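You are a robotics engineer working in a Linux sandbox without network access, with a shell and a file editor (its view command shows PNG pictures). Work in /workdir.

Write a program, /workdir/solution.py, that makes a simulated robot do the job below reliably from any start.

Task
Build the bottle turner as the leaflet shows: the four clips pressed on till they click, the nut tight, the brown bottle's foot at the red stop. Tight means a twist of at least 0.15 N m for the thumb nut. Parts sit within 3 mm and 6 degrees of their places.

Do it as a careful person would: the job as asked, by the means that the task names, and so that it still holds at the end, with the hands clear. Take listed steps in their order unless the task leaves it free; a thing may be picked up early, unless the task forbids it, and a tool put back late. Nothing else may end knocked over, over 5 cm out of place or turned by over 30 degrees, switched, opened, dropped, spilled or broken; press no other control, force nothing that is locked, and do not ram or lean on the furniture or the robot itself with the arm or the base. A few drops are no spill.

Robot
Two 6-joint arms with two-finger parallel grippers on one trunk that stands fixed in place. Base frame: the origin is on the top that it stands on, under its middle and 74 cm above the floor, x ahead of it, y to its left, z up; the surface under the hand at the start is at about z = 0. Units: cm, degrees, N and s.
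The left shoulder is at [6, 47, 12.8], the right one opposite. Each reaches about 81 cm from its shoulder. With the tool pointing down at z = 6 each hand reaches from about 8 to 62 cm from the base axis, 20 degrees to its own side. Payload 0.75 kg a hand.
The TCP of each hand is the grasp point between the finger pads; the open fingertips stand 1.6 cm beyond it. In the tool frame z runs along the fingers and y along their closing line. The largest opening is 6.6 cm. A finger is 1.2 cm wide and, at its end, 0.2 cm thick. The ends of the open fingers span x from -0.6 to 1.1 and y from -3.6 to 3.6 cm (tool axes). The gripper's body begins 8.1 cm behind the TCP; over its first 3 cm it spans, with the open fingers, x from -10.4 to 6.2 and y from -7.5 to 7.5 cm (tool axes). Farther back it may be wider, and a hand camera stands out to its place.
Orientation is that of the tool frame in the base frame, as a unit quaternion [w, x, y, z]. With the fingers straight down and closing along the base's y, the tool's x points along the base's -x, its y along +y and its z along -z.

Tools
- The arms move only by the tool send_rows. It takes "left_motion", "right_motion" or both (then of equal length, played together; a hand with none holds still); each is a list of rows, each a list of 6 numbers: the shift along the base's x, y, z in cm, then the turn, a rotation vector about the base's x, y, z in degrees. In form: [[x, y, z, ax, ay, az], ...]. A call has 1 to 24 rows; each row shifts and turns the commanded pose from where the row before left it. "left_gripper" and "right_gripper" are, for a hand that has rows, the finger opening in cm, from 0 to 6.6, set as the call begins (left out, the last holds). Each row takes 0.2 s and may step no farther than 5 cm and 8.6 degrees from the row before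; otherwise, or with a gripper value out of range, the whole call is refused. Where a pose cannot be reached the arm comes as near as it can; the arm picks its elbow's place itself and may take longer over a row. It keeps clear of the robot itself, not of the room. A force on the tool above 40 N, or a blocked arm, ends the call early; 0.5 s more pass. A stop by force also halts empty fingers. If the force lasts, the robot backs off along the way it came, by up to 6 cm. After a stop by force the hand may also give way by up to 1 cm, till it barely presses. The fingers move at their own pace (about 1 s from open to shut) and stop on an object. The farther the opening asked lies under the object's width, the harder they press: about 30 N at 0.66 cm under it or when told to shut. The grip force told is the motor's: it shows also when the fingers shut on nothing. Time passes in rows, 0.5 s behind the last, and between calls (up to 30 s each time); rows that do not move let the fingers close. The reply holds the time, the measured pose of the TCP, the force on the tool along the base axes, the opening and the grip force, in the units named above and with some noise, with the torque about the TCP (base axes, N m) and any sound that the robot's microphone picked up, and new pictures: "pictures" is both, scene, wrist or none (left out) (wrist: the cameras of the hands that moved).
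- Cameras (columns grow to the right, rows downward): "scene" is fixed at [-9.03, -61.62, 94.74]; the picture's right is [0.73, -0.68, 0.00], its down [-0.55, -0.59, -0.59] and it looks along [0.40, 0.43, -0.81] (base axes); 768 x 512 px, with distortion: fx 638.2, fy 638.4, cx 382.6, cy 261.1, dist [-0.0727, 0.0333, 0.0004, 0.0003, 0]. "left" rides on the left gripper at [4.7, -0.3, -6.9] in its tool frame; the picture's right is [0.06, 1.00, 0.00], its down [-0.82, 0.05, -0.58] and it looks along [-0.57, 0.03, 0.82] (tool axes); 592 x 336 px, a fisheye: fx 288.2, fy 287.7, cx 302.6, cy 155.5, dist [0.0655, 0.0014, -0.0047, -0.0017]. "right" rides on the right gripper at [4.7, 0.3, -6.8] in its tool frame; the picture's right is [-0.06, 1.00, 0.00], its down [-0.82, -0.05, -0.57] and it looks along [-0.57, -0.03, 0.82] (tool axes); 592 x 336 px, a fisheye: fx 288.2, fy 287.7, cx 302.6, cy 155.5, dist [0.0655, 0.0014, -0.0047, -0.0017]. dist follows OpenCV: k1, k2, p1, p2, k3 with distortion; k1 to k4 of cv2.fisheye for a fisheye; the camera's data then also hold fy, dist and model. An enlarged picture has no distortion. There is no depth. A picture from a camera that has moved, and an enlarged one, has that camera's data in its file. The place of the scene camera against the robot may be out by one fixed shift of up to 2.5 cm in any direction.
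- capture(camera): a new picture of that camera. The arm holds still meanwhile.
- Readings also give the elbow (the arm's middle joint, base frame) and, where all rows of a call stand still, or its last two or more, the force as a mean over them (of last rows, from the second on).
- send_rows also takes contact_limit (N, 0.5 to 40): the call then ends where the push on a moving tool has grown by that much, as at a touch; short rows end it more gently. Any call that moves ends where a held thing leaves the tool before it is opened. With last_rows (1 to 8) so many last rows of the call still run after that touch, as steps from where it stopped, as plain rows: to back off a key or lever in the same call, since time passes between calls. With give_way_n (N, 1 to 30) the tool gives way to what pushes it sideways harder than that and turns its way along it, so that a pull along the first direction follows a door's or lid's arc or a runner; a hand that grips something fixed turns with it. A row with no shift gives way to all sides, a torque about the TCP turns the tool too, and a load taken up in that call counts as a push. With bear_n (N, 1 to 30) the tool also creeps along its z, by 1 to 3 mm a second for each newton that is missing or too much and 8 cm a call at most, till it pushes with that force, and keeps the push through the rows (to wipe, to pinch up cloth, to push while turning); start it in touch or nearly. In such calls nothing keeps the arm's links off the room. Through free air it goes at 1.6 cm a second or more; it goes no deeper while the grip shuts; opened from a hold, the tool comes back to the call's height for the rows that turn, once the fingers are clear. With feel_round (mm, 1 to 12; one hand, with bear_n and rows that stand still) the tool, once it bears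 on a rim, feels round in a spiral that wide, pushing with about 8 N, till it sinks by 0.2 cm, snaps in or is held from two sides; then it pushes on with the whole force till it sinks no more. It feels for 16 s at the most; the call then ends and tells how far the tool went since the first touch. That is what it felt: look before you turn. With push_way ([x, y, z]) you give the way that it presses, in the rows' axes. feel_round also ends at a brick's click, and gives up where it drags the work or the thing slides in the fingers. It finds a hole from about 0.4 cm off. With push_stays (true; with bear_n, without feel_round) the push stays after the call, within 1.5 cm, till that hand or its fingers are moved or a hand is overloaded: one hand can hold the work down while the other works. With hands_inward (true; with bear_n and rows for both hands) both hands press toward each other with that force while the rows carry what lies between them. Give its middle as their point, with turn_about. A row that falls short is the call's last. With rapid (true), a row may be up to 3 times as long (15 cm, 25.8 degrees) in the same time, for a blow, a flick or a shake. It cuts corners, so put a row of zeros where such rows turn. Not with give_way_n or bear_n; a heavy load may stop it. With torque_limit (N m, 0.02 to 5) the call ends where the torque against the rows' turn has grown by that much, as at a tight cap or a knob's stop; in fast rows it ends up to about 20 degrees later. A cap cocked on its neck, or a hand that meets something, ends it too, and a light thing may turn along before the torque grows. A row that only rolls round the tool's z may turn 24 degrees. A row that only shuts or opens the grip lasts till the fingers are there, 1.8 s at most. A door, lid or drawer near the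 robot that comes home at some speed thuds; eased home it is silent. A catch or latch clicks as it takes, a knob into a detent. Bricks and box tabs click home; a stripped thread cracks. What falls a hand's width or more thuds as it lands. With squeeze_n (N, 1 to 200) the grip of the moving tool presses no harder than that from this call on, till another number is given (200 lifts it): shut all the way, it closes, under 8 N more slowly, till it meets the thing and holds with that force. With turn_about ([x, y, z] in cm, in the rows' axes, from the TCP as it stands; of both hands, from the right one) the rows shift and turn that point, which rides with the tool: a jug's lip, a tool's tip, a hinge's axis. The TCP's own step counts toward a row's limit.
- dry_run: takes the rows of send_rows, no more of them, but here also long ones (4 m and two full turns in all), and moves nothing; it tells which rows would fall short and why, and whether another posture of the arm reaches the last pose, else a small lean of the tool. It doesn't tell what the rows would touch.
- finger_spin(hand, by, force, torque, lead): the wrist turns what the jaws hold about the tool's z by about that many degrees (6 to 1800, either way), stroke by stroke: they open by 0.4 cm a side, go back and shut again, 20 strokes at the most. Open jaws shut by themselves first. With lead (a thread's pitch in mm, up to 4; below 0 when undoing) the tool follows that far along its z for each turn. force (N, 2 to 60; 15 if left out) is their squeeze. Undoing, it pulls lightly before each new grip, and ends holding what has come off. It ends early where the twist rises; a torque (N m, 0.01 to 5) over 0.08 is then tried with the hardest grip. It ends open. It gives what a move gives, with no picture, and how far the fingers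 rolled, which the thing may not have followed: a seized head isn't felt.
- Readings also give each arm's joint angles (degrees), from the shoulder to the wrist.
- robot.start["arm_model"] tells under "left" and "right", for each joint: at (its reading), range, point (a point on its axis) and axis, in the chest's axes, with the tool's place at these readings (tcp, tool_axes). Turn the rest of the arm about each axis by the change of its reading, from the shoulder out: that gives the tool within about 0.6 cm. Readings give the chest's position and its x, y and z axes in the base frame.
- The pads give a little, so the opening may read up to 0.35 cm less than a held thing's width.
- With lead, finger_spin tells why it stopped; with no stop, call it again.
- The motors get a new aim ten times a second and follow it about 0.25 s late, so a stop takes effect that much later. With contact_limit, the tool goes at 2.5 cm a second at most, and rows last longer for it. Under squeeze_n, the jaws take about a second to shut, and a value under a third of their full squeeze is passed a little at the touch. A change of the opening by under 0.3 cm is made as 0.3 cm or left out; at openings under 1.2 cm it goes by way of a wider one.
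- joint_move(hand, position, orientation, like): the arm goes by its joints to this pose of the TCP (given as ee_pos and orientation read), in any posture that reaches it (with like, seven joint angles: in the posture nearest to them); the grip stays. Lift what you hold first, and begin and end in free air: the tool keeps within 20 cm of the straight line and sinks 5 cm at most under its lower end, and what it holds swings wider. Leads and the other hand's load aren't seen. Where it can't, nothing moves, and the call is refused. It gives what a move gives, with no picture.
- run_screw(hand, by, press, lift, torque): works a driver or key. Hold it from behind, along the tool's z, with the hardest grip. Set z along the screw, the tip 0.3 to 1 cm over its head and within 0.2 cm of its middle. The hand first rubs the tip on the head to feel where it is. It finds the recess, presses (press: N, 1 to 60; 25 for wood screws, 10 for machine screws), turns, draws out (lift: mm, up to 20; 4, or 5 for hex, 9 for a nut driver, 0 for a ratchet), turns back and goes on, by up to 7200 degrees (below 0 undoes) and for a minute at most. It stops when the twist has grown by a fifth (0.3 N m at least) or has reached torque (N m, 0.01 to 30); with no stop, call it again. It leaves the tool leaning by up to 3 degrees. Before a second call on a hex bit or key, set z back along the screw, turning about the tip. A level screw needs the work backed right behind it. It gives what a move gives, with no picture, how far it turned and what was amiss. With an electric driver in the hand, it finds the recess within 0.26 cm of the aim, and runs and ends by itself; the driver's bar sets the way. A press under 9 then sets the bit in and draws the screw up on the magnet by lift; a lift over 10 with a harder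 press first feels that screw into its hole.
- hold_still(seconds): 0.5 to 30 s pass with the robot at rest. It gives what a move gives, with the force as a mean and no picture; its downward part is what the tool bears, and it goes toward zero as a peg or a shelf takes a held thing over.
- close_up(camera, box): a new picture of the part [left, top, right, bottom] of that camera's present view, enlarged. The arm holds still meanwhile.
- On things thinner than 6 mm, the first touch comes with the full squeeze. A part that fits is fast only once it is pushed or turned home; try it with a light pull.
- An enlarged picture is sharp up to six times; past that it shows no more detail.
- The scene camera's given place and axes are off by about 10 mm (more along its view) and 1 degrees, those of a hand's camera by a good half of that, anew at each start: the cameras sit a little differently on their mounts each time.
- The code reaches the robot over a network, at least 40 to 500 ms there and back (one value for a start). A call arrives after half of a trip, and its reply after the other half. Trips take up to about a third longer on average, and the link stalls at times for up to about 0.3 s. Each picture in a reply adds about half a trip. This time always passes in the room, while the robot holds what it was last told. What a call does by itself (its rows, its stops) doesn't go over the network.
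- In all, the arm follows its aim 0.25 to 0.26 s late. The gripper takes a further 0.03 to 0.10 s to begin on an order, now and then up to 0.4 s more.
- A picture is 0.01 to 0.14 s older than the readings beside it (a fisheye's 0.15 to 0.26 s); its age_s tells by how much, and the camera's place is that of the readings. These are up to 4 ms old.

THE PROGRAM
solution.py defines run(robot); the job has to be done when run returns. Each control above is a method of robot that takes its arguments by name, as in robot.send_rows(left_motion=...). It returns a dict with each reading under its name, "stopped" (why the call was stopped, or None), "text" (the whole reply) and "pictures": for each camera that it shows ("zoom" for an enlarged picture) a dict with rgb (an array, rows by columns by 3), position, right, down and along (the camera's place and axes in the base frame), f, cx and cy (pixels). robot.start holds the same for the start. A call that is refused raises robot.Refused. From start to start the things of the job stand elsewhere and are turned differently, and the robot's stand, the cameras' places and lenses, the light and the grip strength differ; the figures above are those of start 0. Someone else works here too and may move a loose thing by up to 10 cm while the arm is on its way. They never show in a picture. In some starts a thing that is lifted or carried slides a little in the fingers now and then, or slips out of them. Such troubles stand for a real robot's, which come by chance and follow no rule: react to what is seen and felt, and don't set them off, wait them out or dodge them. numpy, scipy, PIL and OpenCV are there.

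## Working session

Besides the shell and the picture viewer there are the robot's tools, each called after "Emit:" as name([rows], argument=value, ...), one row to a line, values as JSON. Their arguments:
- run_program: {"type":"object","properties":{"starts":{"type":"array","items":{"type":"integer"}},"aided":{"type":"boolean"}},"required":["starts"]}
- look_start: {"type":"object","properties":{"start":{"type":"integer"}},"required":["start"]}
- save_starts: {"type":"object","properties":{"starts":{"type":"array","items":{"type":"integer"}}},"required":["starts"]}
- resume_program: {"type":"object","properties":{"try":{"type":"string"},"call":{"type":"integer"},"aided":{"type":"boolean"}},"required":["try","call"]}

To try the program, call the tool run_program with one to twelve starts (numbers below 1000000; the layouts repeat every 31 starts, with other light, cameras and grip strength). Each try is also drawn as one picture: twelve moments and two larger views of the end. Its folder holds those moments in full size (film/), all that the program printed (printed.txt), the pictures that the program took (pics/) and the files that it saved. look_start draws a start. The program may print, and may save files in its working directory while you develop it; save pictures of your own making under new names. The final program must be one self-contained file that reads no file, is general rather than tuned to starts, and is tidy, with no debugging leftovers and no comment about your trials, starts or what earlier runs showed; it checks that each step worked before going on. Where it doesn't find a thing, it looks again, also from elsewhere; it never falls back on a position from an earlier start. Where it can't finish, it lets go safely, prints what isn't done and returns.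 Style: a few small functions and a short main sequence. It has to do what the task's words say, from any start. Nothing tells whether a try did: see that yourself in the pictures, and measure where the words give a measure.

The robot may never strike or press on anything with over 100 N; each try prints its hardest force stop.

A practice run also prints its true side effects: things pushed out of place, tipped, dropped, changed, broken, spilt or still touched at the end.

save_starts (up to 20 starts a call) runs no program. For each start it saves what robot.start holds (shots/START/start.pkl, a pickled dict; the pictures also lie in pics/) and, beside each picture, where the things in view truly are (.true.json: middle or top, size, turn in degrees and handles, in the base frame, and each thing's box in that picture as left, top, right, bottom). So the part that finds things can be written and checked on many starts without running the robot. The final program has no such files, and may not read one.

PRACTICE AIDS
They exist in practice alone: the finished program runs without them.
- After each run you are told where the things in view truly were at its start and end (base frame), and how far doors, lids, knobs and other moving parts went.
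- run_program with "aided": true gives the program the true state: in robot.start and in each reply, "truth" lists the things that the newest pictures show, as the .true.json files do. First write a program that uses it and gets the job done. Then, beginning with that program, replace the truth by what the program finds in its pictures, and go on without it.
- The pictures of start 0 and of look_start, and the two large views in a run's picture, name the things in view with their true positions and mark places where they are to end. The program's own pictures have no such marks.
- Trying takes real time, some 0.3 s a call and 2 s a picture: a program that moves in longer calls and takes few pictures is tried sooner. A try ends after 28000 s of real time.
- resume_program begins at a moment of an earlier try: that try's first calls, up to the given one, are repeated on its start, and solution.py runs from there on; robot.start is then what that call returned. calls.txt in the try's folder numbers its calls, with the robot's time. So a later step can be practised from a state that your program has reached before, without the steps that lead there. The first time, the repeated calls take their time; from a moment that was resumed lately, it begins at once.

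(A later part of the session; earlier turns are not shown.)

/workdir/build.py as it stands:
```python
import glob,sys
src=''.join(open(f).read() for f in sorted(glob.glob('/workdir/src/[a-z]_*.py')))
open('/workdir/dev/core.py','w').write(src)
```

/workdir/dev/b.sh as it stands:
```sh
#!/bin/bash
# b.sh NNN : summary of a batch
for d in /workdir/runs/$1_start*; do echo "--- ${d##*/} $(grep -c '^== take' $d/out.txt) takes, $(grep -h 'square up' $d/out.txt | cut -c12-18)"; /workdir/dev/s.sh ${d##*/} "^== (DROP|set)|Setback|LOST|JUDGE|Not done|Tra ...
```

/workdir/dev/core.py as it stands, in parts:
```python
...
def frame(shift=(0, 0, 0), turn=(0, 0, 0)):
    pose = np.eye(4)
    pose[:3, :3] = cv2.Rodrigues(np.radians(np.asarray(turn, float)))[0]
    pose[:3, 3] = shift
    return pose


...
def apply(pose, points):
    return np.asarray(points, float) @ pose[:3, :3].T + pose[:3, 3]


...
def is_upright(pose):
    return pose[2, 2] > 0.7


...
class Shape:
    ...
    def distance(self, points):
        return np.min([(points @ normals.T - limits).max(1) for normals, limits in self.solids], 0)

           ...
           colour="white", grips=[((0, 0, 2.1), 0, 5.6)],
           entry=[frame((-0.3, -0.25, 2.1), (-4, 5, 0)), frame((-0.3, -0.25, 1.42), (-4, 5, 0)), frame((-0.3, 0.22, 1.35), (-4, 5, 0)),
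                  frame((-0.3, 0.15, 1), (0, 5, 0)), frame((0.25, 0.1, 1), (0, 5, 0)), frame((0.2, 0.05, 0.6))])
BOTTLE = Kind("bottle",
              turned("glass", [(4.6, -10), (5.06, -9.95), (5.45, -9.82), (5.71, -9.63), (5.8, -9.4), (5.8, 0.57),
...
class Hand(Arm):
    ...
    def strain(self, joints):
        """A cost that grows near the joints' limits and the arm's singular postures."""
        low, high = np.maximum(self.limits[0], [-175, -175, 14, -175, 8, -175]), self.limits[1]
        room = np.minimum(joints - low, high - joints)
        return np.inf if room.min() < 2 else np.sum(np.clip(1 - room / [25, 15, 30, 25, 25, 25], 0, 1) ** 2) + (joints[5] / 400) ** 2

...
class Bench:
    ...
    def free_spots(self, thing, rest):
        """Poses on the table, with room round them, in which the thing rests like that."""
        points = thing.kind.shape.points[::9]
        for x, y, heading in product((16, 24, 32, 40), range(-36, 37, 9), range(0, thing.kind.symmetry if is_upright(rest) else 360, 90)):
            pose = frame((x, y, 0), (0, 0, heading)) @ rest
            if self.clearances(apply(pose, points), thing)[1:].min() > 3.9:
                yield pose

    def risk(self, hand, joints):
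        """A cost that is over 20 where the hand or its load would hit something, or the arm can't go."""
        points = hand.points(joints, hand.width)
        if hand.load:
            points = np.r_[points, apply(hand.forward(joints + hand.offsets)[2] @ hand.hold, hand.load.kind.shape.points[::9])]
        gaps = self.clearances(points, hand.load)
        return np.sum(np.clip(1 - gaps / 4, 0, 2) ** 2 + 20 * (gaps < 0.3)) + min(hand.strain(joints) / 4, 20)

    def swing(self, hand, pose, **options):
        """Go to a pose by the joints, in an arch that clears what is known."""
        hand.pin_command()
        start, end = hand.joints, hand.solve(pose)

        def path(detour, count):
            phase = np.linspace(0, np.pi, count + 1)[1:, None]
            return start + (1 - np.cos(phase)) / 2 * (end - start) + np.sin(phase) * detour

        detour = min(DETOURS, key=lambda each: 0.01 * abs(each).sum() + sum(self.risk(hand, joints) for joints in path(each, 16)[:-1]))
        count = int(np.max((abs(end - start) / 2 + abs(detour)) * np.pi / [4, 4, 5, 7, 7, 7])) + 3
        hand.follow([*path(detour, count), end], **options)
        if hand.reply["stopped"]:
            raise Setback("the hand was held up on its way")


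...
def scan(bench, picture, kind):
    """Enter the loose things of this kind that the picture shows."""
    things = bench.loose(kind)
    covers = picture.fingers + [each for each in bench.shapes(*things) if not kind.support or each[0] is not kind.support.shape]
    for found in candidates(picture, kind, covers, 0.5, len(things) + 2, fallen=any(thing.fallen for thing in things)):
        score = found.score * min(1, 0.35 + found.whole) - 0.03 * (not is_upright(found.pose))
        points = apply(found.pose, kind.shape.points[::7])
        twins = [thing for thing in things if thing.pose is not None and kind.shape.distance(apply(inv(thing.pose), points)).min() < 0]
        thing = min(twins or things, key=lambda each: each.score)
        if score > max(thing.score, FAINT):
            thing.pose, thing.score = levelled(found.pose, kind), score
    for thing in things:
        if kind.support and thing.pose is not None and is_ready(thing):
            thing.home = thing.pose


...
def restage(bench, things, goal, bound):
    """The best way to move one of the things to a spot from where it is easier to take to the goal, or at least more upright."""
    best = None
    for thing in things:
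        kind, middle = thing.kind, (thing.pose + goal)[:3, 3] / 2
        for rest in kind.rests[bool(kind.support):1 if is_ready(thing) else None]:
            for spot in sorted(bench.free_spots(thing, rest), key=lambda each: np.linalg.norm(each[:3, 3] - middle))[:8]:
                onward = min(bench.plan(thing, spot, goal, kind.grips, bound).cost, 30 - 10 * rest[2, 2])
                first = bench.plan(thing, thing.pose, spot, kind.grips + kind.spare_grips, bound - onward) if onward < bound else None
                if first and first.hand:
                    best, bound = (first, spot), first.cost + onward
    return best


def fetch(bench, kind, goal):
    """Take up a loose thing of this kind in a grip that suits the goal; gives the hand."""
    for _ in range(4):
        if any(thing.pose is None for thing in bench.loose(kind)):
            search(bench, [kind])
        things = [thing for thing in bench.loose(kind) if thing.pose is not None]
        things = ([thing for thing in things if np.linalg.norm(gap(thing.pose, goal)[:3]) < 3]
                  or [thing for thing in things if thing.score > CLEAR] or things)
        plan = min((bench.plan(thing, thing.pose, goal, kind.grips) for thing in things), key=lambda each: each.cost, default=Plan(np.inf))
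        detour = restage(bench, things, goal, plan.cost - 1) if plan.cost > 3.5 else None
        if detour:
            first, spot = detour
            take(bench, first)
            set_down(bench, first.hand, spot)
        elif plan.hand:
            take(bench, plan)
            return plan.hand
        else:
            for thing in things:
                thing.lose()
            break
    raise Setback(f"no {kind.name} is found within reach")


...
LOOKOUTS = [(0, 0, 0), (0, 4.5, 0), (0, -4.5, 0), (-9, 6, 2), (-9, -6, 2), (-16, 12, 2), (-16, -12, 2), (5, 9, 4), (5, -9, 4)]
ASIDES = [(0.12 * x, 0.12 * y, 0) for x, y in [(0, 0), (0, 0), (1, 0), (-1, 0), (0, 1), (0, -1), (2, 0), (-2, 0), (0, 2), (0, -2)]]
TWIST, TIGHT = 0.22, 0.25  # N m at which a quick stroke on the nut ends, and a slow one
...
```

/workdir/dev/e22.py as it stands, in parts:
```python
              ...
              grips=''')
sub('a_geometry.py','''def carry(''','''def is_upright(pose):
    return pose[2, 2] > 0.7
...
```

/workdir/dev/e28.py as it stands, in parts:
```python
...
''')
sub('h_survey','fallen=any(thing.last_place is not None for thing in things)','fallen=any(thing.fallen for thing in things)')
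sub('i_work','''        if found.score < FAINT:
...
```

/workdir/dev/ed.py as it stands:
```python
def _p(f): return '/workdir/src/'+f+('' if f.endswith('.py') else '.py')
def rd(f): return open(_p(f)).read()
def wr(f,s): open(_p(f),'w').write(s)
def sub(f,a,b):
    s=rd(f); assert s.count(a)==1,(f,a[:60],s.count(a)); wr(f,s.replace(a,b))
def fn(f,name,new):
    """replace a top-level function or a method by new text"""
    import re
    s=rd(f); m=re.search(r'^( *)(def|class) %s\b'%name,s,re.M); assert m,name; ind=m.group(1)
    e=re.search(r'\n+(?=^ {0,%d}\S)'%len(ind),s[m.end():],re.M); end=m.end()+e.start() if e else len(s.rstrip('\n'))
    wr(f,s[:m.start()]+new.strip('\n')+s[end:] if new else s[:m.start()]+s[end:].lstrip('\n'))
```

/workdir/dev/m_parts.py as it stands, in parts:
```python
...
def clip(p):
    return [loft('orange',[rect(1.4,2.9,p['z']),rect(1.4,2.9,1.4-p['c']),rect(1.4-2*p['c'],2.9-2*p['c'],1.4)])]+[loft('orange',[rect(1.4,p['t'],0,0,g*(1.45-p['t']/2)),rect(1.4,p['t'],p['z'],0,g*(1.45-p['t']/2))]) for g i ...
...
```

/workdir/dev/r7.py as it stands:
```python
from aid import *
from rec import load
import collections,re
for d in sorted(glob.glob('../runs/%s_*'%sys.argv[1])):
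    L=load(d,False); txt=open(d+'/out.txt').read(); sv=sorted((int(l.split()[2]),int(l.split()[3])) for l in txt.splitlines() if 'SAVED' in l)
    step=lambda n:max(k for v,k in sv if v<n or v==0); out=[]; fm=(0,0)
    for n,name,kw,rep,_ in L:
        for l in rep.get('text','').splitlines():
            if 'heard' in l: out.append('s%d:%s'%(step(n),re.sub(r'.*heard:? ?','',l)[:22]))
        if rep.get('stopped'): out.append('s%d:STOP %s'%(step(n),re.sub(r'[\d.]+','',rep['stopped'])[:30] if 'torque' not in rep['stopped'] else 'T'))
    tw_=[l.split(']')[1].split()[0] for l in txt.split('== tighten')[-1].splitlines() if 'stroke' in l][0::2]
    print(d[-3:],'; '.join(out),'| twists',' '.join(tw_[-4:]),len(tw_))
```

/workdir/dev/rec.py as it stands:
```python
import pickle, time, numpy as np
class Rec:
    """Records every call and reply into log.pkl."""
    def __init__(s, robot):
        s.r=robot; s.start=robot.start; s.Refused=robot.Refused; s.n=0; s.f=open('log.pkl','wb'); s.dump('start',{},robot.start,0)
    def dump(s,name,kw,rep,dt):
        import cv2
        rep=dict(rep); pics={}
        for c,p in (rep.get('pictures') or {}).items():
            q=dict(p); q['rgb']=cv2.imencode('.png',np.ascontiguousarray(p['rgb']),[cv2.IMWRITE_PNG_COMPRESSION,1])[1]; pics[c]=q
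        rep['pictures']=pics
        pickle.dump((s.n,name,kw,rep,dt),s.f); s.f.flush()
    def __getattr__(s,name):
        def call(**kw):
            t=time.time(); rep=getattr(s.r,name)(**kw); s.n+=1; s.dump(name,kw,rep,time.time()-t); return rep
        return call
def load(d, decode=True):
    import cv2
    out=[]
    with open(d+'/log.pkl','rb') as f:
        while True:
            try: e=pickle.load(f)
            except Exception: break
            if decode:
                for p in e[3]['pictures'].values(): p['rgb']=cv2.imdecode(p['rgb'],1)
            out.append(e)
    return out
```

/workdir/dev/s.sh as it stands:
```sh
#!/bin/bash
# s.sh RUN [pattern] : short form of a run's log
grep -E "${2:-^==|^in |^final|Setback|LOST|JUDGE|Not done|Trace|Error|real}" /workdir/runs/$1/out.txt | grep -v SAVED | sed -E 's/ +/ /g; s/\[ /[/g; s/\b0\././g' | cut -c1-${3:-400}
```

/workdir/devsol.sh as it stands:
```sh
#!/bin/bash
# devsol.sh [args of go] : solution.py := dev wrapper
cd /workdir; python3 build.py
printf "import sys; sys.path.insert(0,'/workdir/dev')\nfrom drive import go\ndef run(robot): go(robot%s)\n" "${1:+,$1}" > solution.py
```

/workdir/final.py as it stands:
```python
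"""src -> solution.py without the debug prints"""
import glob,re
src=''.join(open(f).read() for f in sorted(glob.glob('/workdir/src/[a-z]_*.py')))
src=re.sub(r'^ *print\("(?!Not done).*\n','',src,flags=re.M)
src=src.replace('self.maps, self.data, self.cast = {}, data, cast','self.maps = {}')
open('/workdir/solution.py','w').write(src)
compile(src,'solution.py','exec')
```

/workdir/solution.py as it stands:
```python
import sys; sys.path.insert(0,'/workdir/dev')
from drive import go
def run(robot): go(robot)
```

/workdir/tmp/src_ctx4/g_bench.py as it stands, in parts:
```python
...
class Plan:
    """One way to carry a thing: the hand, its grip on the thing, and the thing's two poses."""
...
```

```bash
cd /workdir/dev; cp -r ../src ../tmp/src_054; python3 - <<'E'
from ed import *
wr('a_geometry','''"""Build the bottle turner.

Each part has a small model whose outline is fitted to the hand cameras' pictures: to find it, to see how it sits in
the fingers, to steer it into its seat and to check it there. A step that meets a Setback looks again and is repeated.
"""
'''+rd('a_geometry'))
sub('c_parts','''           entry=[frame((-0.3, -0.25, 2.1), (-4, 5, 0)), frame((-0.3, -0.25, 1.42), (-4, 5, 0)), frame((-0.3, 0.22, 1.35), (-4, 5, 0)),
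                  frame((-0.3, 0.15, 1), (0, 5, 0)), frame((0.25, 0.1, 1), (0, 5, 0)), frame((0.2, 0.05, 0.6))])''',
'''           entry=[frame((-0.3, -0.25, 2.1), (-4, 5, 0)), frame((-0.3, -0.25, 1.42), (-4, 5, 0)),
                  frame((-0.3, 0.22, 1.35), (-4, 5, 0)), frame((-0.3, 0.15, 1), (0, 5, 0)),
                  frame((0.25, 0.1, 1), (0, 5, 0)), frame((0.2, 0.05, 0.6))])''')
sub('f_hand','''        return np.inf if room.min() < 2 else np.sum(np.clip(1 - room / [25, 15, 30, 25, 25, 25], 0, 1) ** 2) + (joints[5] / 400) ** 2''',
'''        if room.min() < 2:
            return np.inf
        return np.sum(np.clip(1 - room / [25, 15, 30, 25, 25, 25], 0, 1) ** 2) + (joints[5] / 400) ** 2''')
sub('g_bench','''        for x, y, heading in product((16, 24, 32, 40), range(-36, 37, 9), range(0, thing.kind.symmetry if is_upright(rest) else 360, 90)):''',
'''        headings = range(0, thing.kind.symmetry if is_upright(rest) else 360, 90)
        for x, y, heading in product((16, 24, 32, 40), range(-36, 37, 9), headings):''')
sub('g_bench','''        detour = min(DETOURS, key=lambda each: 0.01 * abs(each).sum() + sum(self.risk(hand, joints) for joints in path(each, 16)[:-1]))
''','''        def cost(detour):
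            return 0.01 * abs(detour).sum() + sum(self.risk(hand, joints) for joints in path(detour, 16)[:-1])

        detour = min(DETOURS, key=cost)
''')
sub('h_survey','''        twins = [thing for thing in things if thing.pose is not None and kind.shape.distance(apply(inv(thing.pose), points)).min() < 0]''',
'''        twins = [thing for thing in things
                 if thing.pose is not None and kind.shape.distance(apply(inv(thing.pose), points)).min() < 0]''')
sub('i_work','''                first = bench.plan(thing, thing.pose, spot, kind.grips + kind.spare_grips, bound - onward) if onward < bound else None
                if first and first.hand:
                    best, bound = (first, spot), first.cost + onward
''','''                if onward < bound:
                    first = bench.plan(thing, thing.pose, spot, kind.grips + kind.spare_grips, bound - onward)
                    if first.hand:
                        best, bound = (first, spot), first.cost + onward
''')
sub('i_work','''        plan = min((bench.plan(thing, thing.pose, goal, kind.grips) for thing in things), key=lambda each: each.cost, default=Plan(np.inf))
''','''        plans = [bench.plan(thing, thing.pose, goal, kind.grips) for thing in things]
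        plan = min(plans, key=lambda each: each.cost, default=Plan(np.inf))
''')
sub('i_work','''ASIDES = [(0.12 * x, 0.12 * y, 0) for x, y in [(0, 0), (0, 0), (1, 0), (-1, 0), (0, 1), (0, -1), (2, 0), (-2, 0), (0, 2), (0, -2)]]''',
'''ASIDES = [(0, 0, 0)] * 2 + [(x * step, y * step, 0) for step in (0.12, 0.24) for x, y in [(1, 0), (-1, 0), (0, 1), (0, -1)]]''')
E
cd ..; python3 final.py; awk 'length>130{print FILENAME": "FNR": "length": "$0}' solution.py | cut -c1-220; python3 -m pyflakes solution.py 2>&1 | head; ./devsol.sh
```

```text
python3.13: No module named pyflakes
```

Emit:
run_program(starts=[146,147,148,150,151,152,153,154,168,172,176,155], aided=true)

```text
start 146: the program ran to its end; ended at 1840 s after 840 calls; force stops 0; side effects: none; picture: runs/055_start146/film.png
truly, at the start (base frame, cm): turner base middle [34.6, 11.5, 2.3], turned -88.0 degrees; bearing block middle [18.8, 47.1, 2.5], turned -99.0 degrees; bearing block middle [28.4, 46.9, 2.5], turned -107.0 degrees; bearing block middle [23.6, 30.6, 2.5], turned -81.0 degrees; bearing block middle [27.8, 34.1, 2.5], turned -117.0 degrees; roller middle [40.1, 41.9, 2.3], turned -99.0 degrees; roller middle [46.4, 40.9, 2.3], turned -99.0 degrees; small brown bottle middle [48.7, -26.5, 3.7], turned -112.0 degrees; stop peg middle [34.5, -17.9, 4.7], turned 85.0 degrees; hopper post middle [33.9, -24.6, 7.2], turned -95.0 degrees; hopper arm middle [25.0, -26.7, 0.6], turned 171.0 degrees; sand hopper middle [33.2, -32.4, 3.7], turned 85.0 degrees; catch pan middle [21.4, -7.6, 1.5], turned -89.0 degrees; bearing clip middle [23.1, 53.8, 0.7], turned -99.0 degrees; bearing clip middle [30.1, 50.8, 0.7], turned -104.0 degrees; bearing clip middle [21.3, 42.2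, 0.7], turned -89.0 degrees
truly, at the end (base frame, cm): turner base middle [34.6, 11.5, 2.3], turned -88.0 degrees; bearing block middle [29.5, 24.7, 3.7], turned -88.0 degrees; bearing block middle [35.4, 8.1, 3.7], turned -88.0 degrees; bearing block middle [30.0, 8.0, 3.7], turned -88.0 degrees; bearing block middle [34.8, 25.0, 3.7], turned -88.0 degrees; roller middle [35.2, 16.5, 5.4], turned 92.0 degrees; roller middle [29.7, 16.2, 5.4], turned 92.0 degrees; small brown bottle middle [32.6, 11.5, 8.7], turned -88.0 degrees; stop peg middle [32.2, 22.5, 5.4], turned 140.0 degrees; hopper post middle [40.2, 3.9, 7.9], turned -88.0 degrees; hopper arm middle [36.3, 3.8, 13.3], turned -89.0 degrees; sand hopper middle [32.6, 3.7, 14.5], turned 116.0 degrees; catch pan middle [32.9, 1.5, 2.7], turned -88.0 degrees; bearing clip middle [30.0, 8.0, 6.0], turned 92.0 degrees; bearing clip middle [34.8, 25.0, 6.0], turned 92.0 degrees; bearing clip middle [35.5, 8.1, 6.1], turned 92.0 degrees

start 147: the program ran to its end; ended at 1588 s after 815 calls; force stops 0; side effects: none; picture: runs/055_start147/film.png
truly, at the start (base frame, cm): turner base middle [29.0, 4.9, 2.3], turned -99.0 degrees; bearing block middle [18.0, 36.8, 2.5], turned -116.0 degrees; bearing block middle [28.6, 36.8, 2.5], turned -93.0 degrees; bearing block middle [31.6, 33.0, 2.5], turned -93.0 degrees; bearing block middle [33.9, 24.4, 2.5], turned -92.0 degrees; roller middle [43.4, 36.1, 2.3], turned -78.0 degrees; roller middle [49.6, 37.4, 2.3], turned -78.0 degrees; small brown bottle middle [43.6, -28.3, 3.7], turned -95.0 degrees; stop peg middle [34.5, -25.1, 4.7], turned 87.0 degrees; hopper post middle [34.1, -31.8, 7.2], turned -93.0 degrees;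 hopper arm middle [24.0, -34.7, 0.6], turned 171.0 degrees; sand hopper middle [33.7, -39.6, 3.7], turned 87.0 degrees; catch pan middle [20.2, -21.8, 1.5], turned -67.0 degrees; bearing clip middle [20.7, 47.9, 0.7], turned -56.0 degrees; bearing clip middle [23.4, 38.8, 0.7], turned -85.0 degrees; bearing clip middle [12.9, 28.6, 0.7], turned -111.0 degrees
truly, at the end (base frame, cm): turner base middle [29.0, 4.9, 2.3], turned -99.0 degrees; bearing block middle [26.5, 18.9, 3.7], turned -99.0 degrees; bearing block middle [31.7, 18.0, 3.7], turned -99.0 degrees; bearing block middle [23.8, 2.3, 3.7], turned -99.0 degrees; bearing block middle [29.1, 1.4, 3.7], turned -99.0 degrees; roller middle [30.5, 9.6, 5.4], turned -99.0 degrees; roller middle [25.1, 10.6, 5.4], turned -99.0 degrees; small brown bottle middle [27.0, 5.3, 8.7], turned -99.0 degrees; stop peg middle [28.7, 16.1, 5.4], turned -179.0 degrees; hopper post middle [33.1, -3.6, 7.9], turned -99.0 degrees; hopper arm middle [29.2, -3.0, 13.3], turned -99.0 degrees; sand hopper middle [25.6, -2.5, 14.5], turned 126.0 degrees; catch pan middle [25.4, -4.6, 2.7], turned -99.0 degrees; bearing clip middle [29.1, 1.4, 6.0], turned -99.0 degrees; bearing clip middle [23.7, 2.3, 6.0], turned -99.0 degrees; bearing clip middle [31.7, 18.0, 6.0], turned 81.0 degrees

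start 148: the program ran to its end; ended at 1698 s after 857 calls; force stops 0; side effects: none; picture: runs/055_start148/film.png
truly, at the start (base frame, cm): turner base middle [35.2, -3.2, 2.3], turned -78.0 degrees; bearing block middle [28.6, 37.8, 2.5], turned -107.0 degrees; bearing block middle [30.5, 31.9, 2.5], turned -101.0 degrees; bearing block middle [19.5, 25.2, 2.5], turned -70.0 degrees; bearing block middle [17.5, 5.1, 2.5], turned -124.0 degrees; roller middle [41.1, 32.1, 2.3], turned -119.0 degrees; roller middle [46.6, 29.0, 2.3], turned -119.0 degrees; small brown bottle middle [57.9, -40.1, 3.7], turned -54.0 degrees; stop peg middle [34.9, -35.4, 4.7], turned 91.0 degrees; hopper post middle [35.1, -42.1, 7.2], turned -89.0 degrees; hopper arm middle [25.3, -48.7, 0.6], turned 171.0 degrees; sand hopper middle [35.3, -49.9, 3.7], turned 91.0 degrees; catch pan middle [20.9, -27.8, 1.5], turned -57.0 degrees; bearing clip middle [14.3, 30.6, 0.7], turned -109.0 degrees; bearing clip middle [26.2, 27.8, 0.7], turned -119.0 degrees; bearing clip middle [30.7, 18.5, 0.7], turned -93.0 degrees
truly, at the end (base frame, cm): turner base middle [35.2, -3.2, 2.3], turned -78.0 degrees; bearing block middle [27.8, 8.9, 3.7], turned -78.0 degrees; bearing block middle [31.4, -7.5, 3.7], turned -78.0 degrees; bearing block middle [33.0, 10.0, 3.7], turned -77.0 degrees; bearing block middle [36.6, -6.4, 3.7], turned -77.0 degrees; roller middle [29.6, 0.6, 5.4], turned 102.0 degrees; roller middle [34.9, 1.9, 5.4], turned 103.0 degrees; small brown bottle middle [33.3, -3.6, 8.7], turned -77.0 degrees; stop peg middle [30.9, 7.1, 5.4], turned 174.0 degrees; hopper post middle [42.2, -9.7, 7.9], turned -77.0 degrees; hopper arm middle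 [38.3, -10.5, 13.4], turned -79.0 degrees; sand hopper middle [34.8, -11.1, 14.5], turned 169.0 degrees; catch pan middle [35.4, -13.3, 2.7], turned -78.0 degrees; bearing clip middle [36.7, -6.4, 6.0], turned 103.0 degrees; bearing clip middle [31.4, -7.5, 6.0], turned -77.0 degrees; bearing clip middle [33.0, 10.0, 6.0], turned -76.0 degrees

start 150: the program ran to its end; ended at 1559 s after 837 calls; force stops 0; side effects: none; picture: runs/055_start150/film.png
truly, at the start (base frame, cm): turner base middle [36.8, 4.5, 2.3], turned -104.0 degrees; bearing block middle [30.2, 50.4, 2.5], turned -88.0 degrees; bearing block middle [32.0, 43.5, 2.5], turned -92.0 degrees; bearing block middle [32.7, 34.5, 2.5], turned -104.0 degrees; bearing block middle [17.4, 24.7, 2.5], turned -84.0 degrees; roller middle [47.1, 38.0, 2.3], turned -78.0 degrees; roller middle [53.4, 39.3, 2.3], turned -78.0 degrees; small brown bottle middle [50.7, -32.2, 3.7], turned -126.0 degrees; stop peg middle [33.8, -20.7, 4.7], turned 89.0 degrees; hopper post middle [33.7, -27.4, 7.2], turned -91.0 degrees; hopper arm middle [23.2, -32.2, 0.6], turned -146.0 degrees; sand hopper middle [33.6, -35.2, 3.7], turned 89.0 degrees; catch pan middle [18.5, -12.5, 1.5], turned -70.0 degrees; bearing clip middle [23.2, 48.6, 0.7], turned -86.0 degrees; bearing clip middle [15.0, 36.5, 0.7], turned -77.0 degrees; bearing clip middle [12.7, 23.3, 0.7], turned -118.0 degrees
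truly, at the end (base frame, cm): turner base middle [36.8, 4.5, 2.3], turned -104.0 degrees; bearing block middle [36.6, 1.1, 3.8], turned -104.0 degrees; bearing block middle [31.4, 2.4, 3.8], turned -104.0 degrees; bearing block middle [40.7, 17.3, 3.7], turned -104.0 degrees; bearing block middle [35.5, 18.7, 3.7], turned -105.0 degrees; roller middle [38.8, 9.2, 5.4], turned -104.0 degrees; roller middle [33.3, 10.4, 5.4], turned -105.0 degrees; small brown bottle middle [34.9, 5.0, 8.6], turned -104.0 degrees; stop peg middle [37.5, 15.7, 5.4], turned 147.0 degrees; hopper post middle [40.1, -4.4, 7.9], turned -104.0 degrees; hopper arm middle [36.3, -3.4, 13.3], turned -105.0 degrees; sand hopper middle [32.8, -2.5, 14.5], turned 130.0 degrees; catch pan middle [32.3, -4.6, 2.7], turned -104.0 degrees; bearing clip middle [36.8, 1.0, 6.1], turned -104.0 degrees; bearing clip middle [31.2, 2.4, 6.1], turned 76.0 degrees; bearing clip middle [40.8, 17.3, 6.1], turned -104.0 degrees

start 151: the program ran to its end; ended at 1484 s after 851 calls; force stops 0; side effects: none; picture: runs/055_start151/film.png
truly, at the start (base frame, cm): turner base middle [34.5, 1.5, 2.3], turned -97.0 degrees; bearing block middle [26.3, 50.1, 2.5], turned -76.0 degrees; bearing block middle [18.7, 26.4, 2.5], turned -108.0 degrees; bearing block middle [35.3, 26.1, 2.5], turned -123.0 degrees; bearing block middle [32.5, 22.3, 2.5], turned -92.0 degrees; roller middle [43.8, 38.8, 2.3], turned -88.0 degrees; roller middle [50.2, 39.1, 2.3], turned -88.0 degrees; small brown bottle middle [46.5, -36.5, 3.7], turned -87.0 degrees; stop peg middle [33.0, -24.7, 4.7], turned 98.0 degrees; hopper post middle [33.9, -31.3, 7.2], turned -82.0 degrees; hopper arm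 middle [23.4, -33.4, 0.6], turned -151.0 degrees; sand hopper middle [34.9, -39.1, 3.7], turned 98.0 degrees; catch pan middle [13.0, -8.2, 1.5], turned -106.0 degrees; bearing clip middle [37.2, 35.3, 0.7], turned -117.0 degrees; bearing clip middle [18.0, 33.3, 0.7], turned -87.0 degrees; bearing clip middle [21.5, 37.4, 0.7], turned -99.0 degrees
truly, at the end (base frame, cm): turner base middle [34.5, 1.5, 2.3], turned -97.0 degrees; bearing block middle [31.7, 15.4, 3.7], turned -98.0 degrees; bearing block middle [34.8, -1.9, 3.8], turned -97.0 degrees; bearing block middle [36.9, 14.7, 3.7], turned -97.0 degrees; bearing block middle [29.5, -1.2, 3.7], turned -98.0 degrees; roller middle [35.9, 6.3, 5.4], turned -97.0 degrees; roller middle [30.5, 7.0, 5.4], turned -98.0 degrees; small brown bottle middle [32.6, 1.8, 8.6], turned -97.0 degrees; stop peg middle [33.9, 12.7, 5.4], turned 159.0 degrees; hopper post middle [38.9, -6.9, 7.9], turned -97.0 degrees; hopper arm middle [35.0, -6.3, 13.3], turned -99.0 degrees; sand hopper middle [31.4, -5.8, 14.5], turned 149.0 degrees; catch pan middle [31.2, -8.1, 2.7], turned -97.0 degrees; bearing clip middle [34.9, -2.0, 6.1], turned -97.0 degrees; bearing clip middle [36.9, 14.7, 6.0], turned 83.0 degrees; bearing clip middle [29.4, -1.2, 6.0], turned 83.0 degrees

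start 152: the program ran to its end; ended at 1406 s after 848 calls; force stops 0; side effects: none; picture: runs/055_start152/film.png
truly, at the start (base frame, cm): turner base middle [37.4, 1.4, 2.3], turned -88.0 degrees; bearing block middle [32.0, 43.1, 2.5], turned -114.0 degrees; bearing block middle [35.9, 35.5, 2.5], turned -80.0 degrees; bearing block middle [29.6, 20.8, 2.5], turned -61.0 degrees; bearing block middle [19.2, 27.7, 2.5], turned -81.0 degrees; roller middle [47.3, 39.8, 2.3], turned -118.0 degrees; roller middle [52.9, 36.8, 2.3], turned -118.0 degrees; small brown bottle middle [55.2, -33.5, 3.7], turned -86.0 degrees; stop peg middle [33.3, -21.5, 4.7], turned 99.0 degrees; hopper post middle [34.3, -28.1, 7.2], turned -81.0 degrees; hopper arm middle [26.1, -28.5, 0.6], turned -173.0 degrees; sand hopper middle [35.5, -35.8, 3.7], turned 99.0 degrees; catch pan middle [17.2, -20.1, 1.5], turned -61.0 degrees; bearing clip middle [20.9, 49.3, 0.7], turned -82.0 degrees; bearing clip middle [26.8, 37.0, 0.7], turned -72.0 degrees; bearing clip middle [25.2, 31.2, 0.7], turned -86.0 degrees
truly, at the end (base frame, cm): turner base middle [37.4, 1.4, 2.3], turned -88.0 degrees; bearing block middle [37.7, 14.8, 3.7], turned -88.0 degrees; bearing block middle [32.4, 14.7, 3.7], turned -88.0 degrees; bearing block middle [38.2, -2.0, 3.7], turned -88.0 degrees; bearing block middle [32.9, -2.1, 3.7], turned -88.0 degrees; roller middle [38.0, 6.4, 5.4], turned 92.0 degrees; roller middle [32.6, 6.2, 5.4], turned 92.0 degrees; small brown bottle middle [35.5, 1.4, 8.7], turned -88.0 degrees; stop peg middle [35.1, 12.3, 5.4], turned 153.0 degrees; hopper post middle [43.1, -6.2, 7.9], turned -88.0 degrees; hopper arm middle [39.1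, -6.3, 13.3], turned -89.0 degrees; sand hopper middle [35.5, -6.4, 14.5], turned 132.0 degrees; catch pan middle [35.7, -8.6, 2.7], turned -88.0 degrees; bearing clip middle [38.4, -2.0, 6.1], turned -87.0 degrees; bearing clip middle [32.4, 14.7, 6.0], turned -88.0 degrees; bearing clip middle [37.7, 14.8, 6.0], turned -88.0 degrees

start 153: the program ran to its end; ended at 1661 s after 868 calls; force stops 0; side effects: none; picture: runs/055_start153/film.png
truly, at the start (base frame, cm): turner base middle [32.8, 3.9, 2.3], turned -104.0 degrees; bearing block middle [18.0, 37.4, 2.5], turned -92.0 degrees; bearing block middle [28.7, 41.4, 2.5], turned -112.0 degrees; bearing block middle [19.2, 31.3, 2.5], turned -93.0 degrees; bearing block middle [41.4, 23.8, 2.5], turned -101.0 degrees; roller middle [40.3, 38.9, 2.3], turned -96.0 degrees; roller middle [46.6, 38.2, 2.3], turned -96.0 degrees; small brown bottle middle [45.6, -33.2, 3.7], turned -113.0 degrees; stop peg middle [33.7, -26.6, 4.7], turned 92.0 degrees; hopper post middle [34.0, -33.3, 7.2], turned -88.0 degrees; hopper arm middle [25.8, -36.1, 0.6], turned -157.0 degrees; sand hopper middle [34.2, -41.1, 3.7], turned 92.0 degrees; catch pan middle [17.5, -22.2, 1.5], turned -65.0 degrees; bearing clip middle [29.1, 45.8, 0.7], turned -103.0 degrees; bearing clip middle [31.0, 29.5, 0.7], turned -107.0 degrees; bearing clip middle [14.6, 26.3, 0.7], turned -109.0 degrees
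truly, at the end (base frame, cm): turner base middle [32.8, 3.9, 2.3], turned -104.0 degrees; bearing block middle [31.6, 18.0, 3.7], turned -104.0 degrees; bearing block middle [32.6, 0.4, 3.7], turned -104.0 degrees; bearing block middle [27.4, 1.8, 3.7], turned -104.0 degrees; bearing block middle [36.7, 16.7, 3.7], turned -104.0 degrees; roller middle [34.7, 8.4, 5.4], turned -104.0 degrees; roller middle [29.5, 9.8, 5.4], turned -104.0 degrees; small brown bottle middle [30.9, 4.3, 8.7], turned -104.0 degrees; stop peg middle [33.6, 15.0, 5.4], turned -168.0 degrees; hopper post middle [36.1, -5.0, 7.9], turned -104.0 degrees; hopper arm middle [32.3, -3.9, 13.3], turned -106.0 degrees; sand hopper middle [28.8, -2.9, 14.5], turned 124.0 degrees; catch pan middle [28.4, -5.3, 2.7], turned -104.0 degrees; bearing clip middle [27.4, 1.8, 6.0], turned 75.0 degrees; bearing clip middle [32.7, 0.4, 6.0], turned -103.0 degrees; bearing clip middle [31.6, 18.0, 6.0], turned -104.0 degrees

start 154: the program ran to its end; ended at 1514 s after 872 calls; force stops 0; side effects: none; picture: runs/055_start154/film.png
truly, at the start (base frame, cm): turner base middle [39.1, 2.5, 2.3], turned -93.0 degrees; bearing block middle [28.2, 44.4, 2.5], turned -80.0 degrees; bearing block middle [24.0, 36.8, 2.5], turned -92.0 degrees; bearing block middle [28.9, 23.2, 2.5], turned -129.0 degrees; bearing block middle [21.7, 17.1, 2.5], turned -85.0 degrees; roller middle [38.2, 35.7, 2.3], turned -98.0 degrees; roller middle [44.6, 34.9, 2.3], turned -98.0 degrees; small brown bottle middle [53.0, -29.7, 3.7], turned -105.0 degrees; stop peg middle [33.8, -22.2, 4.7], turned 99.0 degrees; hopper post middle [34.8, -28.9, 7.2], turned -81.0 degrees; hopper arm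 middle [27.2, -27.9, 0.6], turned 177.0 degrees; sand hopper middle [36.1, -36.5, 3.7], turned 99.0 degrees; catch pan middle [14.9, -20.5, 1.5], turned -55.0 degrees; bearing clip middle [18.7, 43.8, 0.7], turned -54.0 degrees; bearing clip middle [29.0, 33.7, 0.7], turned -71.0 degrees; bearing clip middle [10.3, 29.9, 0.7], turned -124.0 degrees
truly, at the end (base frame, cm): turner base middle [39.1, 2.5, 2.3], turned -93.0 degrees; bearing block middle [35.3, 16.1, 3.7], turned -93.0 degrees; bearing block middle [34.3, -0.6, 3.7], turned -93.0 degrees; bearing block middle [40.6, 15.8, 3.7], turned -93.0 degrees; bearing block middle [39.6, -1.0, 3.7], turned -93.0 degrees; roller middle [40.1, 7.4, 5.4], turned -93.0 degrees; roller middle [34.7, 7.6, 5.4], turned -93.0 degrees; small brown bottle middle [37.2, 2.6, 8.7], turned -93.0 degrees; stop peg middle [37.8, 13.6, 5.4], turned 162.0 degrees; hopper post middle [44.1, -5.6, 7.9], turned -93.0 degrees; hopper arm middle [40.1, -5.4, 13.3], turned -94.0 degrees; sand hopper middle [36.5, -5.1, 14.5], turned 131.0 degrees; catch pan middle [36.6, -7.3, 2.7], turned -93.0 degrees; bearing clip middle [39.6, -1.0, 6.0], turned 87.0 degrees; bearing clip middle [40.6, 15.8, 6.0], turned -93.0 degrees; bearing clip middle [34.3, -0.6, 6.0], turned 86.0 degrees

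start 168: the program ran to its end; ended at 1372 s after 841 calls; force stops 0; side effects: none; picture: runs/055_start168/film.png
truly, at the start (base frame, cm): turner base middle [32.4, 6.8, 2.3], turned -109.0 degrees; bearing block middle [38.2, 34.1, 2.5], turned -79.0 degrees; bearing block middle [19.4, 42.2, 2.5], turned -120.0 degrees; bearing block middle [35.8, 26.8, 2.5], turned -91.0 degrees; bearing block middle [36.1, 30.1, 2.5], turned -80.0 degrees; roller middle [44.9, 37.2, 2.3], turned -90.0 degrees; roller middle [51.3, 37.2, 2.3], turned -90.0 degrees; small brown bottle middle [56.2, -32.0, 3.7], turned -112.0 degrees; stop peg middle [36.5, -22.4, 4.7], turned 84.0 degrees; hopper post middle [35.8, -29.1, 7.2], turned -96.0 degrees; hopper arm middle [13.2, -25.0, 0.6], turned 168.0 degrees; sand hopper middle [34.9, -36.8, 3.7], turned 84.0 degrees; catch pan middle [25.9, -22.1, 1.5], turned -70.0 degrees; bearing clip middle [27.5, 50.6, 0.7], turned -128.0 degrees; bearing clip middle [24.6, 43.2, 0.7], turned -63.0 degrees; bearing clip middle [30.1, 35.4, 0.7], turned -68.0 degrees
truly, at the end (base frame, cm): turner base middle [32.4, 6.8, 2.3], turned -109.0 degrees; bearing block middle [37.4, 19.3, 3.7], turned -108.0 degrees; bearing block middle [32.4, 21.0, 3.7], turned -109.0 degrees; bearing block middle [32.0, 3.4, 3.8], turned -109.0 degrees; bearing block middle [27.0, 5.1, 3.7], turned -109.0 degrees; roller middle [34.8, 11.2, 5.4], turned -108.0 degrees; roller middle [29.6, 13.1, 5.4], turned 71.0 degrees; small brown bottle middle [30.6, 7.4, 8.7], turned -108.0 degrees; stop peg middle [34.1, 17.9, 5.4], turned 174.0 degrees; hopper post middle [35.1, -2.3, 7.9], turned -109.0 degrees; hopper arm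 middle [31.4, -0.7, 13.3], turned -113.0 degrees; sand hopper middle [28.0, 0.7, 14.5], turned 142.0 degrees; catch pan middle [27.4, -2.0, 2.7], turned -109.0 degrees; bearing clip middle [37.4, 19.3, 6.0], turned -109.0 degrees; bearing clip middle [32.2, 3.3, 6.1], turned -107.0 degrees; bearing clip middle [26.9, 5.1, 6.0], turned -111.0 degrees

start 172: the program ran to its end; ended at 1526 s after 852 calls; force stops 0; side effects: none; picture: runs/055_start172/film.png
truly, at the start (base frame, cm): turner base middle [33.5, 7.7, 2.3], turned -90.0 degrees; bearing block middle [32.1, 50.1, 2.5], turned -121.0 degrees; bearing block middle [32.8, 42.5, 2.5], turned -119.0 degrees; bearing block middle [30.3, 33.4, 2.5], turned -75.0 degrees; bearing block middle [28.4, 28.5, 2.5], turned -60.0 degrees; roller middle [42.2, 39.3, 2.3], turned -83.0 degrees; roller middle [48.5, 40.1, 2.3], turned -83.0 degrees; small brown bottle middle [48.2, -34.1, 3.7], turned -70.0 degrees; stop peg middle [35.6, -23.3, 4.7], turned 79.0 degrees; hopper post middle [34.4, -29.8, 7.2], turned -101.0 degrees; hopper arm middle [18.3, -32.1, 0.6], turned -175.0 degrees; sand hopper middle [32.9, -37.5, 3.7], turned 79.0 degrees; catch pan middle [13.9, -9.8, 1.5], turned -113.0 degrees; bearing clip middle [31.0, 36.9, 0.7], turned -97.0 degrees; bearing clip middle [19.0, 39.1, 0.7], turned -120.0 degrees; bearing clip middle [18.4, 27.1, 0.7], turned -89.0 degrees
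truly, at the end (base frame, cm): turner base middle [33.5, 7.7, 2.3], turned -90.0 degrees; bearing block middle [29.0, 21.1, 3.7], turned -91.0 degrees; bearing block middle [34.2, 21.1, 3.7], turned -90.0 degrees; bearing block middle [28.8, 4.3, 3.7], turned -91.0 degrees; bearing block middle [34.2, 4.3, 3.8], turned -90.0 degrees; roller middle [34.3, 12.5, 5.4], turned -90.0 degrees; roller middle [28.8, 12.5, 5.4], turned -91.0 degrees; small brown bottle middle [31.6, 7.8, 8.7], turned -90.0 degrees; stop peg middle [31.6, 18.7, 5.4], turned 169.0 degrees; hopper post middle [38.8, -0.1, 7.9], turned -90.0 degrees; hopper arm middle [34.9, -0.1, 13.3], turned -91.0 degrees; sand hopper middle [31.3, -0.1, 14.5], turned 110.0 degrees; catch pan middle [31.5, -2.2, 2.7], turned -90.0 degrees; bearing clip middle [28.8, 4.3, 6.0], turned -91.0 degrees; bearing clip middle [34.3, 4.3, 6.1], turned 91.0 degrees; bearing clip middle [29.0, 21.1, 6.0], turned -91.0 degrees

start 176: the program ran to its end; ended at 1458 s after 819 calls; force stops 0; side effects: none; picture: runs/055_start176/film.png
truly, at the start (base frame, cm): turner base middle [35.8, -3.5, 2.3], turned -79.0 degrees; bearing block middle [30.7, 40.1, 2.5], turned -60.0 degrees; bearing block middle [30.4, 33.2, 2.5], turned -113.0 degrees; bearing block middle [24.7, 26.6, 2.5], turned -94.0 degrees; bearing block middle [18.5, 7.0, 2.5], turned -59.0 degrees; roller middle [37.4, 28.3, 2.3], turned -90.0 degrees; roller middle [43.8, 28.3, 2.3], turned -90.0 degrees; small brown bottle middle [51.7, -44.9, 3.7], turned -126.0 degrees; stop peg middle [36.1, -35.3, 4.7], turned 90.0 degrees; hopper post middle [36.1, -42.0, 7.2], turned -90.0 degrees; hopper arm middle [25.4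, -44.0, 0.6], turned -179.0 degrees; sand hopper middle [36.2, -49.8, 3.7], turned 90.0 degrees; catch pan middle [17.1, -23.5, 1.5], turned -102.0 degrees; bearing clip middle [17.5, 33.7, 0.7], turned -110.0 degrees; bearing clip middle [23.9, 31.4, 0.7], turned -70.0 degrees; bearing clip middle [20.3, 12.1, 0.7], turned -110.0 degrees
truly, at the end (base frame, cm): turner base middle [35.8, -3.6, 2.3], turned -79.0 degrees; bearing block middle [31.8, -7.8, 3.8], turned -80.0 degrees; bearing block middle [28.8, 8.8, 3.7], turned -80.0 degrees; bearing block middle [34.0, 9.8, 3.7], turned -79.0 degrees; bearing block middle [37.1, -6.8, 3.7], turned -79.0 degrees; roller middle [35.6, 1.3, 5.4], turned -79.0 degrees; roller middle [30.2, 0.4, 5.4], turned -80.0 degrees; small brown bottle middle [33.8, -3.8, 8.7], turned -79.0 degrees; stop peg middle [31.8, 6.9, 5.4], turned 157.0 degrees; hopper post middle [42.5, -10.2, 7.9], turned -79.0 degrees; hopper arm middle [38.7, -10.9, 13.3], turned -80.0 degrees; sand hopper middle [35.1, -11.6, 14.5], turned 152.0 degrees; catch pan middle [35.7, -13.7, 2.7], turned -79.0 degrees; bearing clip middle [31.6, -7.8, 6.1], turned 101.0 degrees; bearing clip middle [37.1, -6.8, 6.0], turned 100.0 degrees; bearing clip middle [34.0, 9.8, 6.0], turned -80.0 degrees

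start 155: the program ran to its end; ended at 1546 s after 839 calls; force stops 0; side effects: none; picture: runs/055_start155/film.png
truly, at the start (base frame, cm): turner base middle [36.8, -5.2, 2.3], turned -107.0 degrees; bearing block middle [26.9, 39.8, 2.5], turned -71.0 degrees; bearing block middle [30.4, 29.8, 2.5], turned -123.0 degrees; bearing block middle [19.7, 10.0, 2.5], turned -57.0 degrees; bearing block middle [29.7, 16.4, 2.5], turned -88.0 degrees; roller middle [41.4, 29.0, 2.3], turned -85.0 degrees; roller middle [47.7, 29.5, 2.3], turned -85.0 degrees; small brown bottle middle [51.9, -45.1, 3.7], turned -122.0 degrees; stop peg middle [33.6, -28.7, 4.7], turned 99.0 degrees; hopper post middle [34.6, -35.3, 7.2], turned -81.0 degrees; hopper arm middle [26.0, -39.0, 0.6], turned -164.0 degrees; sand hopper middle [35.9, -43.0, 3.7], turned 99.0 degrees; catch pan middle [19.0, -27.0, 1.5], turned -78.0 degrees; bearing clip middle [17.1, 37.3, 0.7], turned -64.0 degrees; bearing clip middle [23.5, 31.6, 0.7], turned -100.0 degrees; bearing clip middle [17.0, 14.8, 0.7], turned -121.0 degrees
truly, at the end (base frame, cm): turner base middle [36.8, -5.2, 2.3], turned -107.0 degrees; bearing block middle [36.2, 8.9, 3.7], turned -107.0 degrees; bearing block middle [41.3, 7.4, 3.7], turned -106.0 degrees; bearing block middle [36.5, -8.7, 3.8], turned -107.0 degrees; bearing block middle [31.3, -7.1, 3.7], turned -107.0 degrees; roller middle [39.0, -0.6, 5.4], turned -106.0 degrees; roller middle [33.7, 0.9, 5.4], turned -107.0 degrees; small brown bottle middle [34.9, -4.7, 8.7], turned -106.0 degrees; stop peg middle [38.1, 5.9, 5.4], turned 133.0 degrees; hopper post middle [39.7, -14.3, 7.9], turned -107.0 degrees; hopper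 arm middle [35.9, -13.0, 13.3], turned -109.0 degrees; sand hopper middle [32.5, -11.8, 14.5], turned 148.0 degrees; catch pan middle [32.0, -14.2, 2.7], turned -107.0 degrees; bearing clip middle [36.6, -8.7, 6.1], turned -108.0 degrees; bearing clip middle [31.3, -7.1, 6.0], turned 74.0 degrees; bearing clip middle [41.3, 7.4, 6.0], turned -107.0 degrees
```

```bash
cd /workdir; dev/b.sh 055 | grep -v "set down"; for d in runs/055_*; do f=$d/out.txt; n=$(grep -n "== insert hopper effort" $f | head -1 | cut -d: -f1); echo "$(basename $d | cut -c10-) $(grep '== tighten' $f | cut -c21-28 | tr '\n' ' ')$(grep '  pull' $f | cut -c7-11 | tr '\n' ';') | arm: $(sed -n '/== insert hopper arm/,/^in /p' $f | sed '/^in /q' | grep '^host' | awk '$4>30{printf "%s ",$3}') push $(sed -n '/== insert hopper arm/,/^in /p' $f | sed '/^in /q'| grep '  sink' | sed -E 's/\[ */ /' | awk '$5>0.3{print $2}' | sort -n | tail -1) tries $(sed -n '/== insert hopper arm/,/^final/p' $f | grep -c '^in ') | hop: $(tail -n +$n $f | grep '^host' | head -3 | sed -E 's/.*\[//; s/\]//' | awk '{printf "y%s t%s ",$2,$4}') sinks $(tail -n +$n $f | grep -c '  sink')"; done; cd dev; python3 r7.py 055 | sed 's/s1[0246]:snap; //g'| cut -c1-160
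```

```text
--- 055_start146 20 takes,  0.1452
JUDGE(mm) 15 arm -0,-2,-1 y-1 t1; hopp -1,-3,-1 t1; 
--- 055_start147 19 takes,  0.1381
JUDGE(mm) 15 arm -0,-2,-1 y0 t1; hopp 0,-2,-1 t1; 
--- 055_start148 19 takes,  0.2680
Setback: the clip can't be brought to its place as it is held.
Setback: the clip needs another grip.
LOST hopper arm [24.49 -52.58 3.98] 
JUDGE(mm) 15 arm -0,-1,0 y-1 t1; hopp -2,-0,-1 t1; 
--- 055_start150 18 takes,  0.1308
JUDGE(mm) 15 arm -0,-2,-1 y-1 t1; hopp -0,-2,-1 t1; clip -0,-3,0 y0 t4 !!; 
--- 055_start151 18 takes,  0.2831
JUDGE(mm) 15 arm -1,-2,-1 y-2 t1; hopp -2,-2,-1 t1; 
--- 055_start152 19 takes,  0.1224
JUDGE(mm) 15 arm -0,-2,-1 y-1 t1; hopp -1,-2,-1 t1; 
--- 055_start153 19 takes,  0.2219
Setback: the thumb nut isn't where it was.
JUDGE(mm) 15 arm -1,-2,-1 y-2 t1; hopp -2,-2,-1 t1 !!; 
--- 055_start154 20 takes,  0.3307
      2 Setback: the clip isn't where it was.
JUDGE(mm) 15 arm 0,-2,-1 y-1 t1; hopp -1,-2,-1 t1; 
--- 055_start155 18 takes,  0.2590
JUDGE(mm) 15 arm -1,-2,-1 y-2 t1; hopp -2,-2,-1 t1 !!; 
--- 055_start168 19 takes,  0.6803
LOST roller [29.55 12.95 11.5 ] None 
Setback: no roller is found within reach.
JUDGE(mm) 15 arm -4,-2,-1 y-4 t1 !!; hopp -6,-2,-1 t1 !!; clip -0,4,0 y2 t4 !!; 
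--- 055_start172 18 takes,  0.1217
JUDGE(mm) 15 arm 0,-3,-1 y-1 t1; hopp 0,-2,-1 t1; 
--- 055_start176 19 takes,  0.0617
Setback: the clip isn't where it was.
JUDGE(mm) 15 arm -1,-2,-1 y-1 t1; hopp -1,-2,-1 t1; clip -1,-3,0 y0 t3 !!; 
146 lean 18   0.30; | arm: 0.72  push 0 tries 1 | hop: y-0.09 t0.51 y-0.07 t0.11 y-0.08 t0.32  sinks 8
147 lean 6 6  0.26; | arm:  push 4 tries 1 | hop: y-0.1 t0.06 y-0.1 t0.18 y-0.12 t0.1  sinks 5
148 lean 12   0.27; | arm: 0.78  push 4 tries 1 | hop: y0.13 t-0.12 y0.13 t-0.32 y0.13 t-0.19  sinks 8
150 lean 18   0.30; | arm: 0.79  push 0 tries 1 | hop: y-0.03 t0.16 y-0.04 t0.11 y-0.05 t0.18  sinks 5
151 lean 12   0.37; | arm: 0.78  push 4 tries 1 | hop: y-0.04 t0.18 y-0.03 t0.2 y-0.05 t0.17  sinks 5
152 lean 18   0.25; | arm: 0.76  push 4 tries 1 | hop: y0.1 t0.21 y0.09 t-0.08 y0.1 t0.15  sinks 5
153 lean 12   0.28; | arm: 0.93 0.85  push 0 tries 1 | hop: y-0.05 t-0.27 y-0.03 t-0.22 y-0.05 t-0.14  sinks 5
154 lean 24   0.34; | arm: 0.77  push 0 tries 1 | hop: y0.01 t0.2 y0.04 t0.11 y0.01 t0.16  sinks 6
155 lean 0 6  0.34; | arm: 0.77  push 16 tries 2 | hop: y-0.18 t-0.09 y-0.18 t-0.08 y-0.18 t0.1  sinks 7
168 lean 12   0.26; | arm: 0.88 0.97 0.97 0.67  push 0 tries 1 | hop: y0.05 t0.01 y0.05 t-0.04 y0.04 t0.05  sinks 8
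172 lean 29   0.34; | arm: 0.74  push 16 tries 2 | hop: y-0.03 t0.11 y-0.03 t0.24 y-0.05 t0.25  sinks 7
176 lean 12   0.32; | arm: 0.76  push 8 tries 1 | hop: y0.01 t0.21 y-0.11 t0.1 y0.02 t0.05  sinks 7
146 s21:STOP T | twists -0.06 -0.08 -0.02 0.05 16
147 s21:STOP T | twists -0.03 -0.05 0.02 0.11 16
148 s20:STOP stopped in row  (right hand): ; s21:STOP T | twists -0.12 -0.07 -0.08 -0.01 16
150 s21:STOP T | twists 0.06 0.02 0.06 -0.02 16
151 s21:STOP T | twists -0.01 -0.06 -0.11 0.21 16
152 s21:STOP T | twists -0.00 0.05 -0.00 0.00 16
153 s21:STOP T | twists -0.05 -0.04 -0.04 0.05 17
154 s21:STOP T | twists 0.00 0.01 -0.12 0.02 17
155 s21:STOP T | twists -0.06 -0.05 -0.01 0.08 16
168 s8:STOP stopped (left hand): the held ; s21:STOP T | twists 0.00 0.01 -0.01 0.01 16
172 s21:STOP T | twists -0.03 -0.05 -0.05 -0.05 16
176 s21:STOP T | twists -0.03 0.01 -0.04 0.00 16
```

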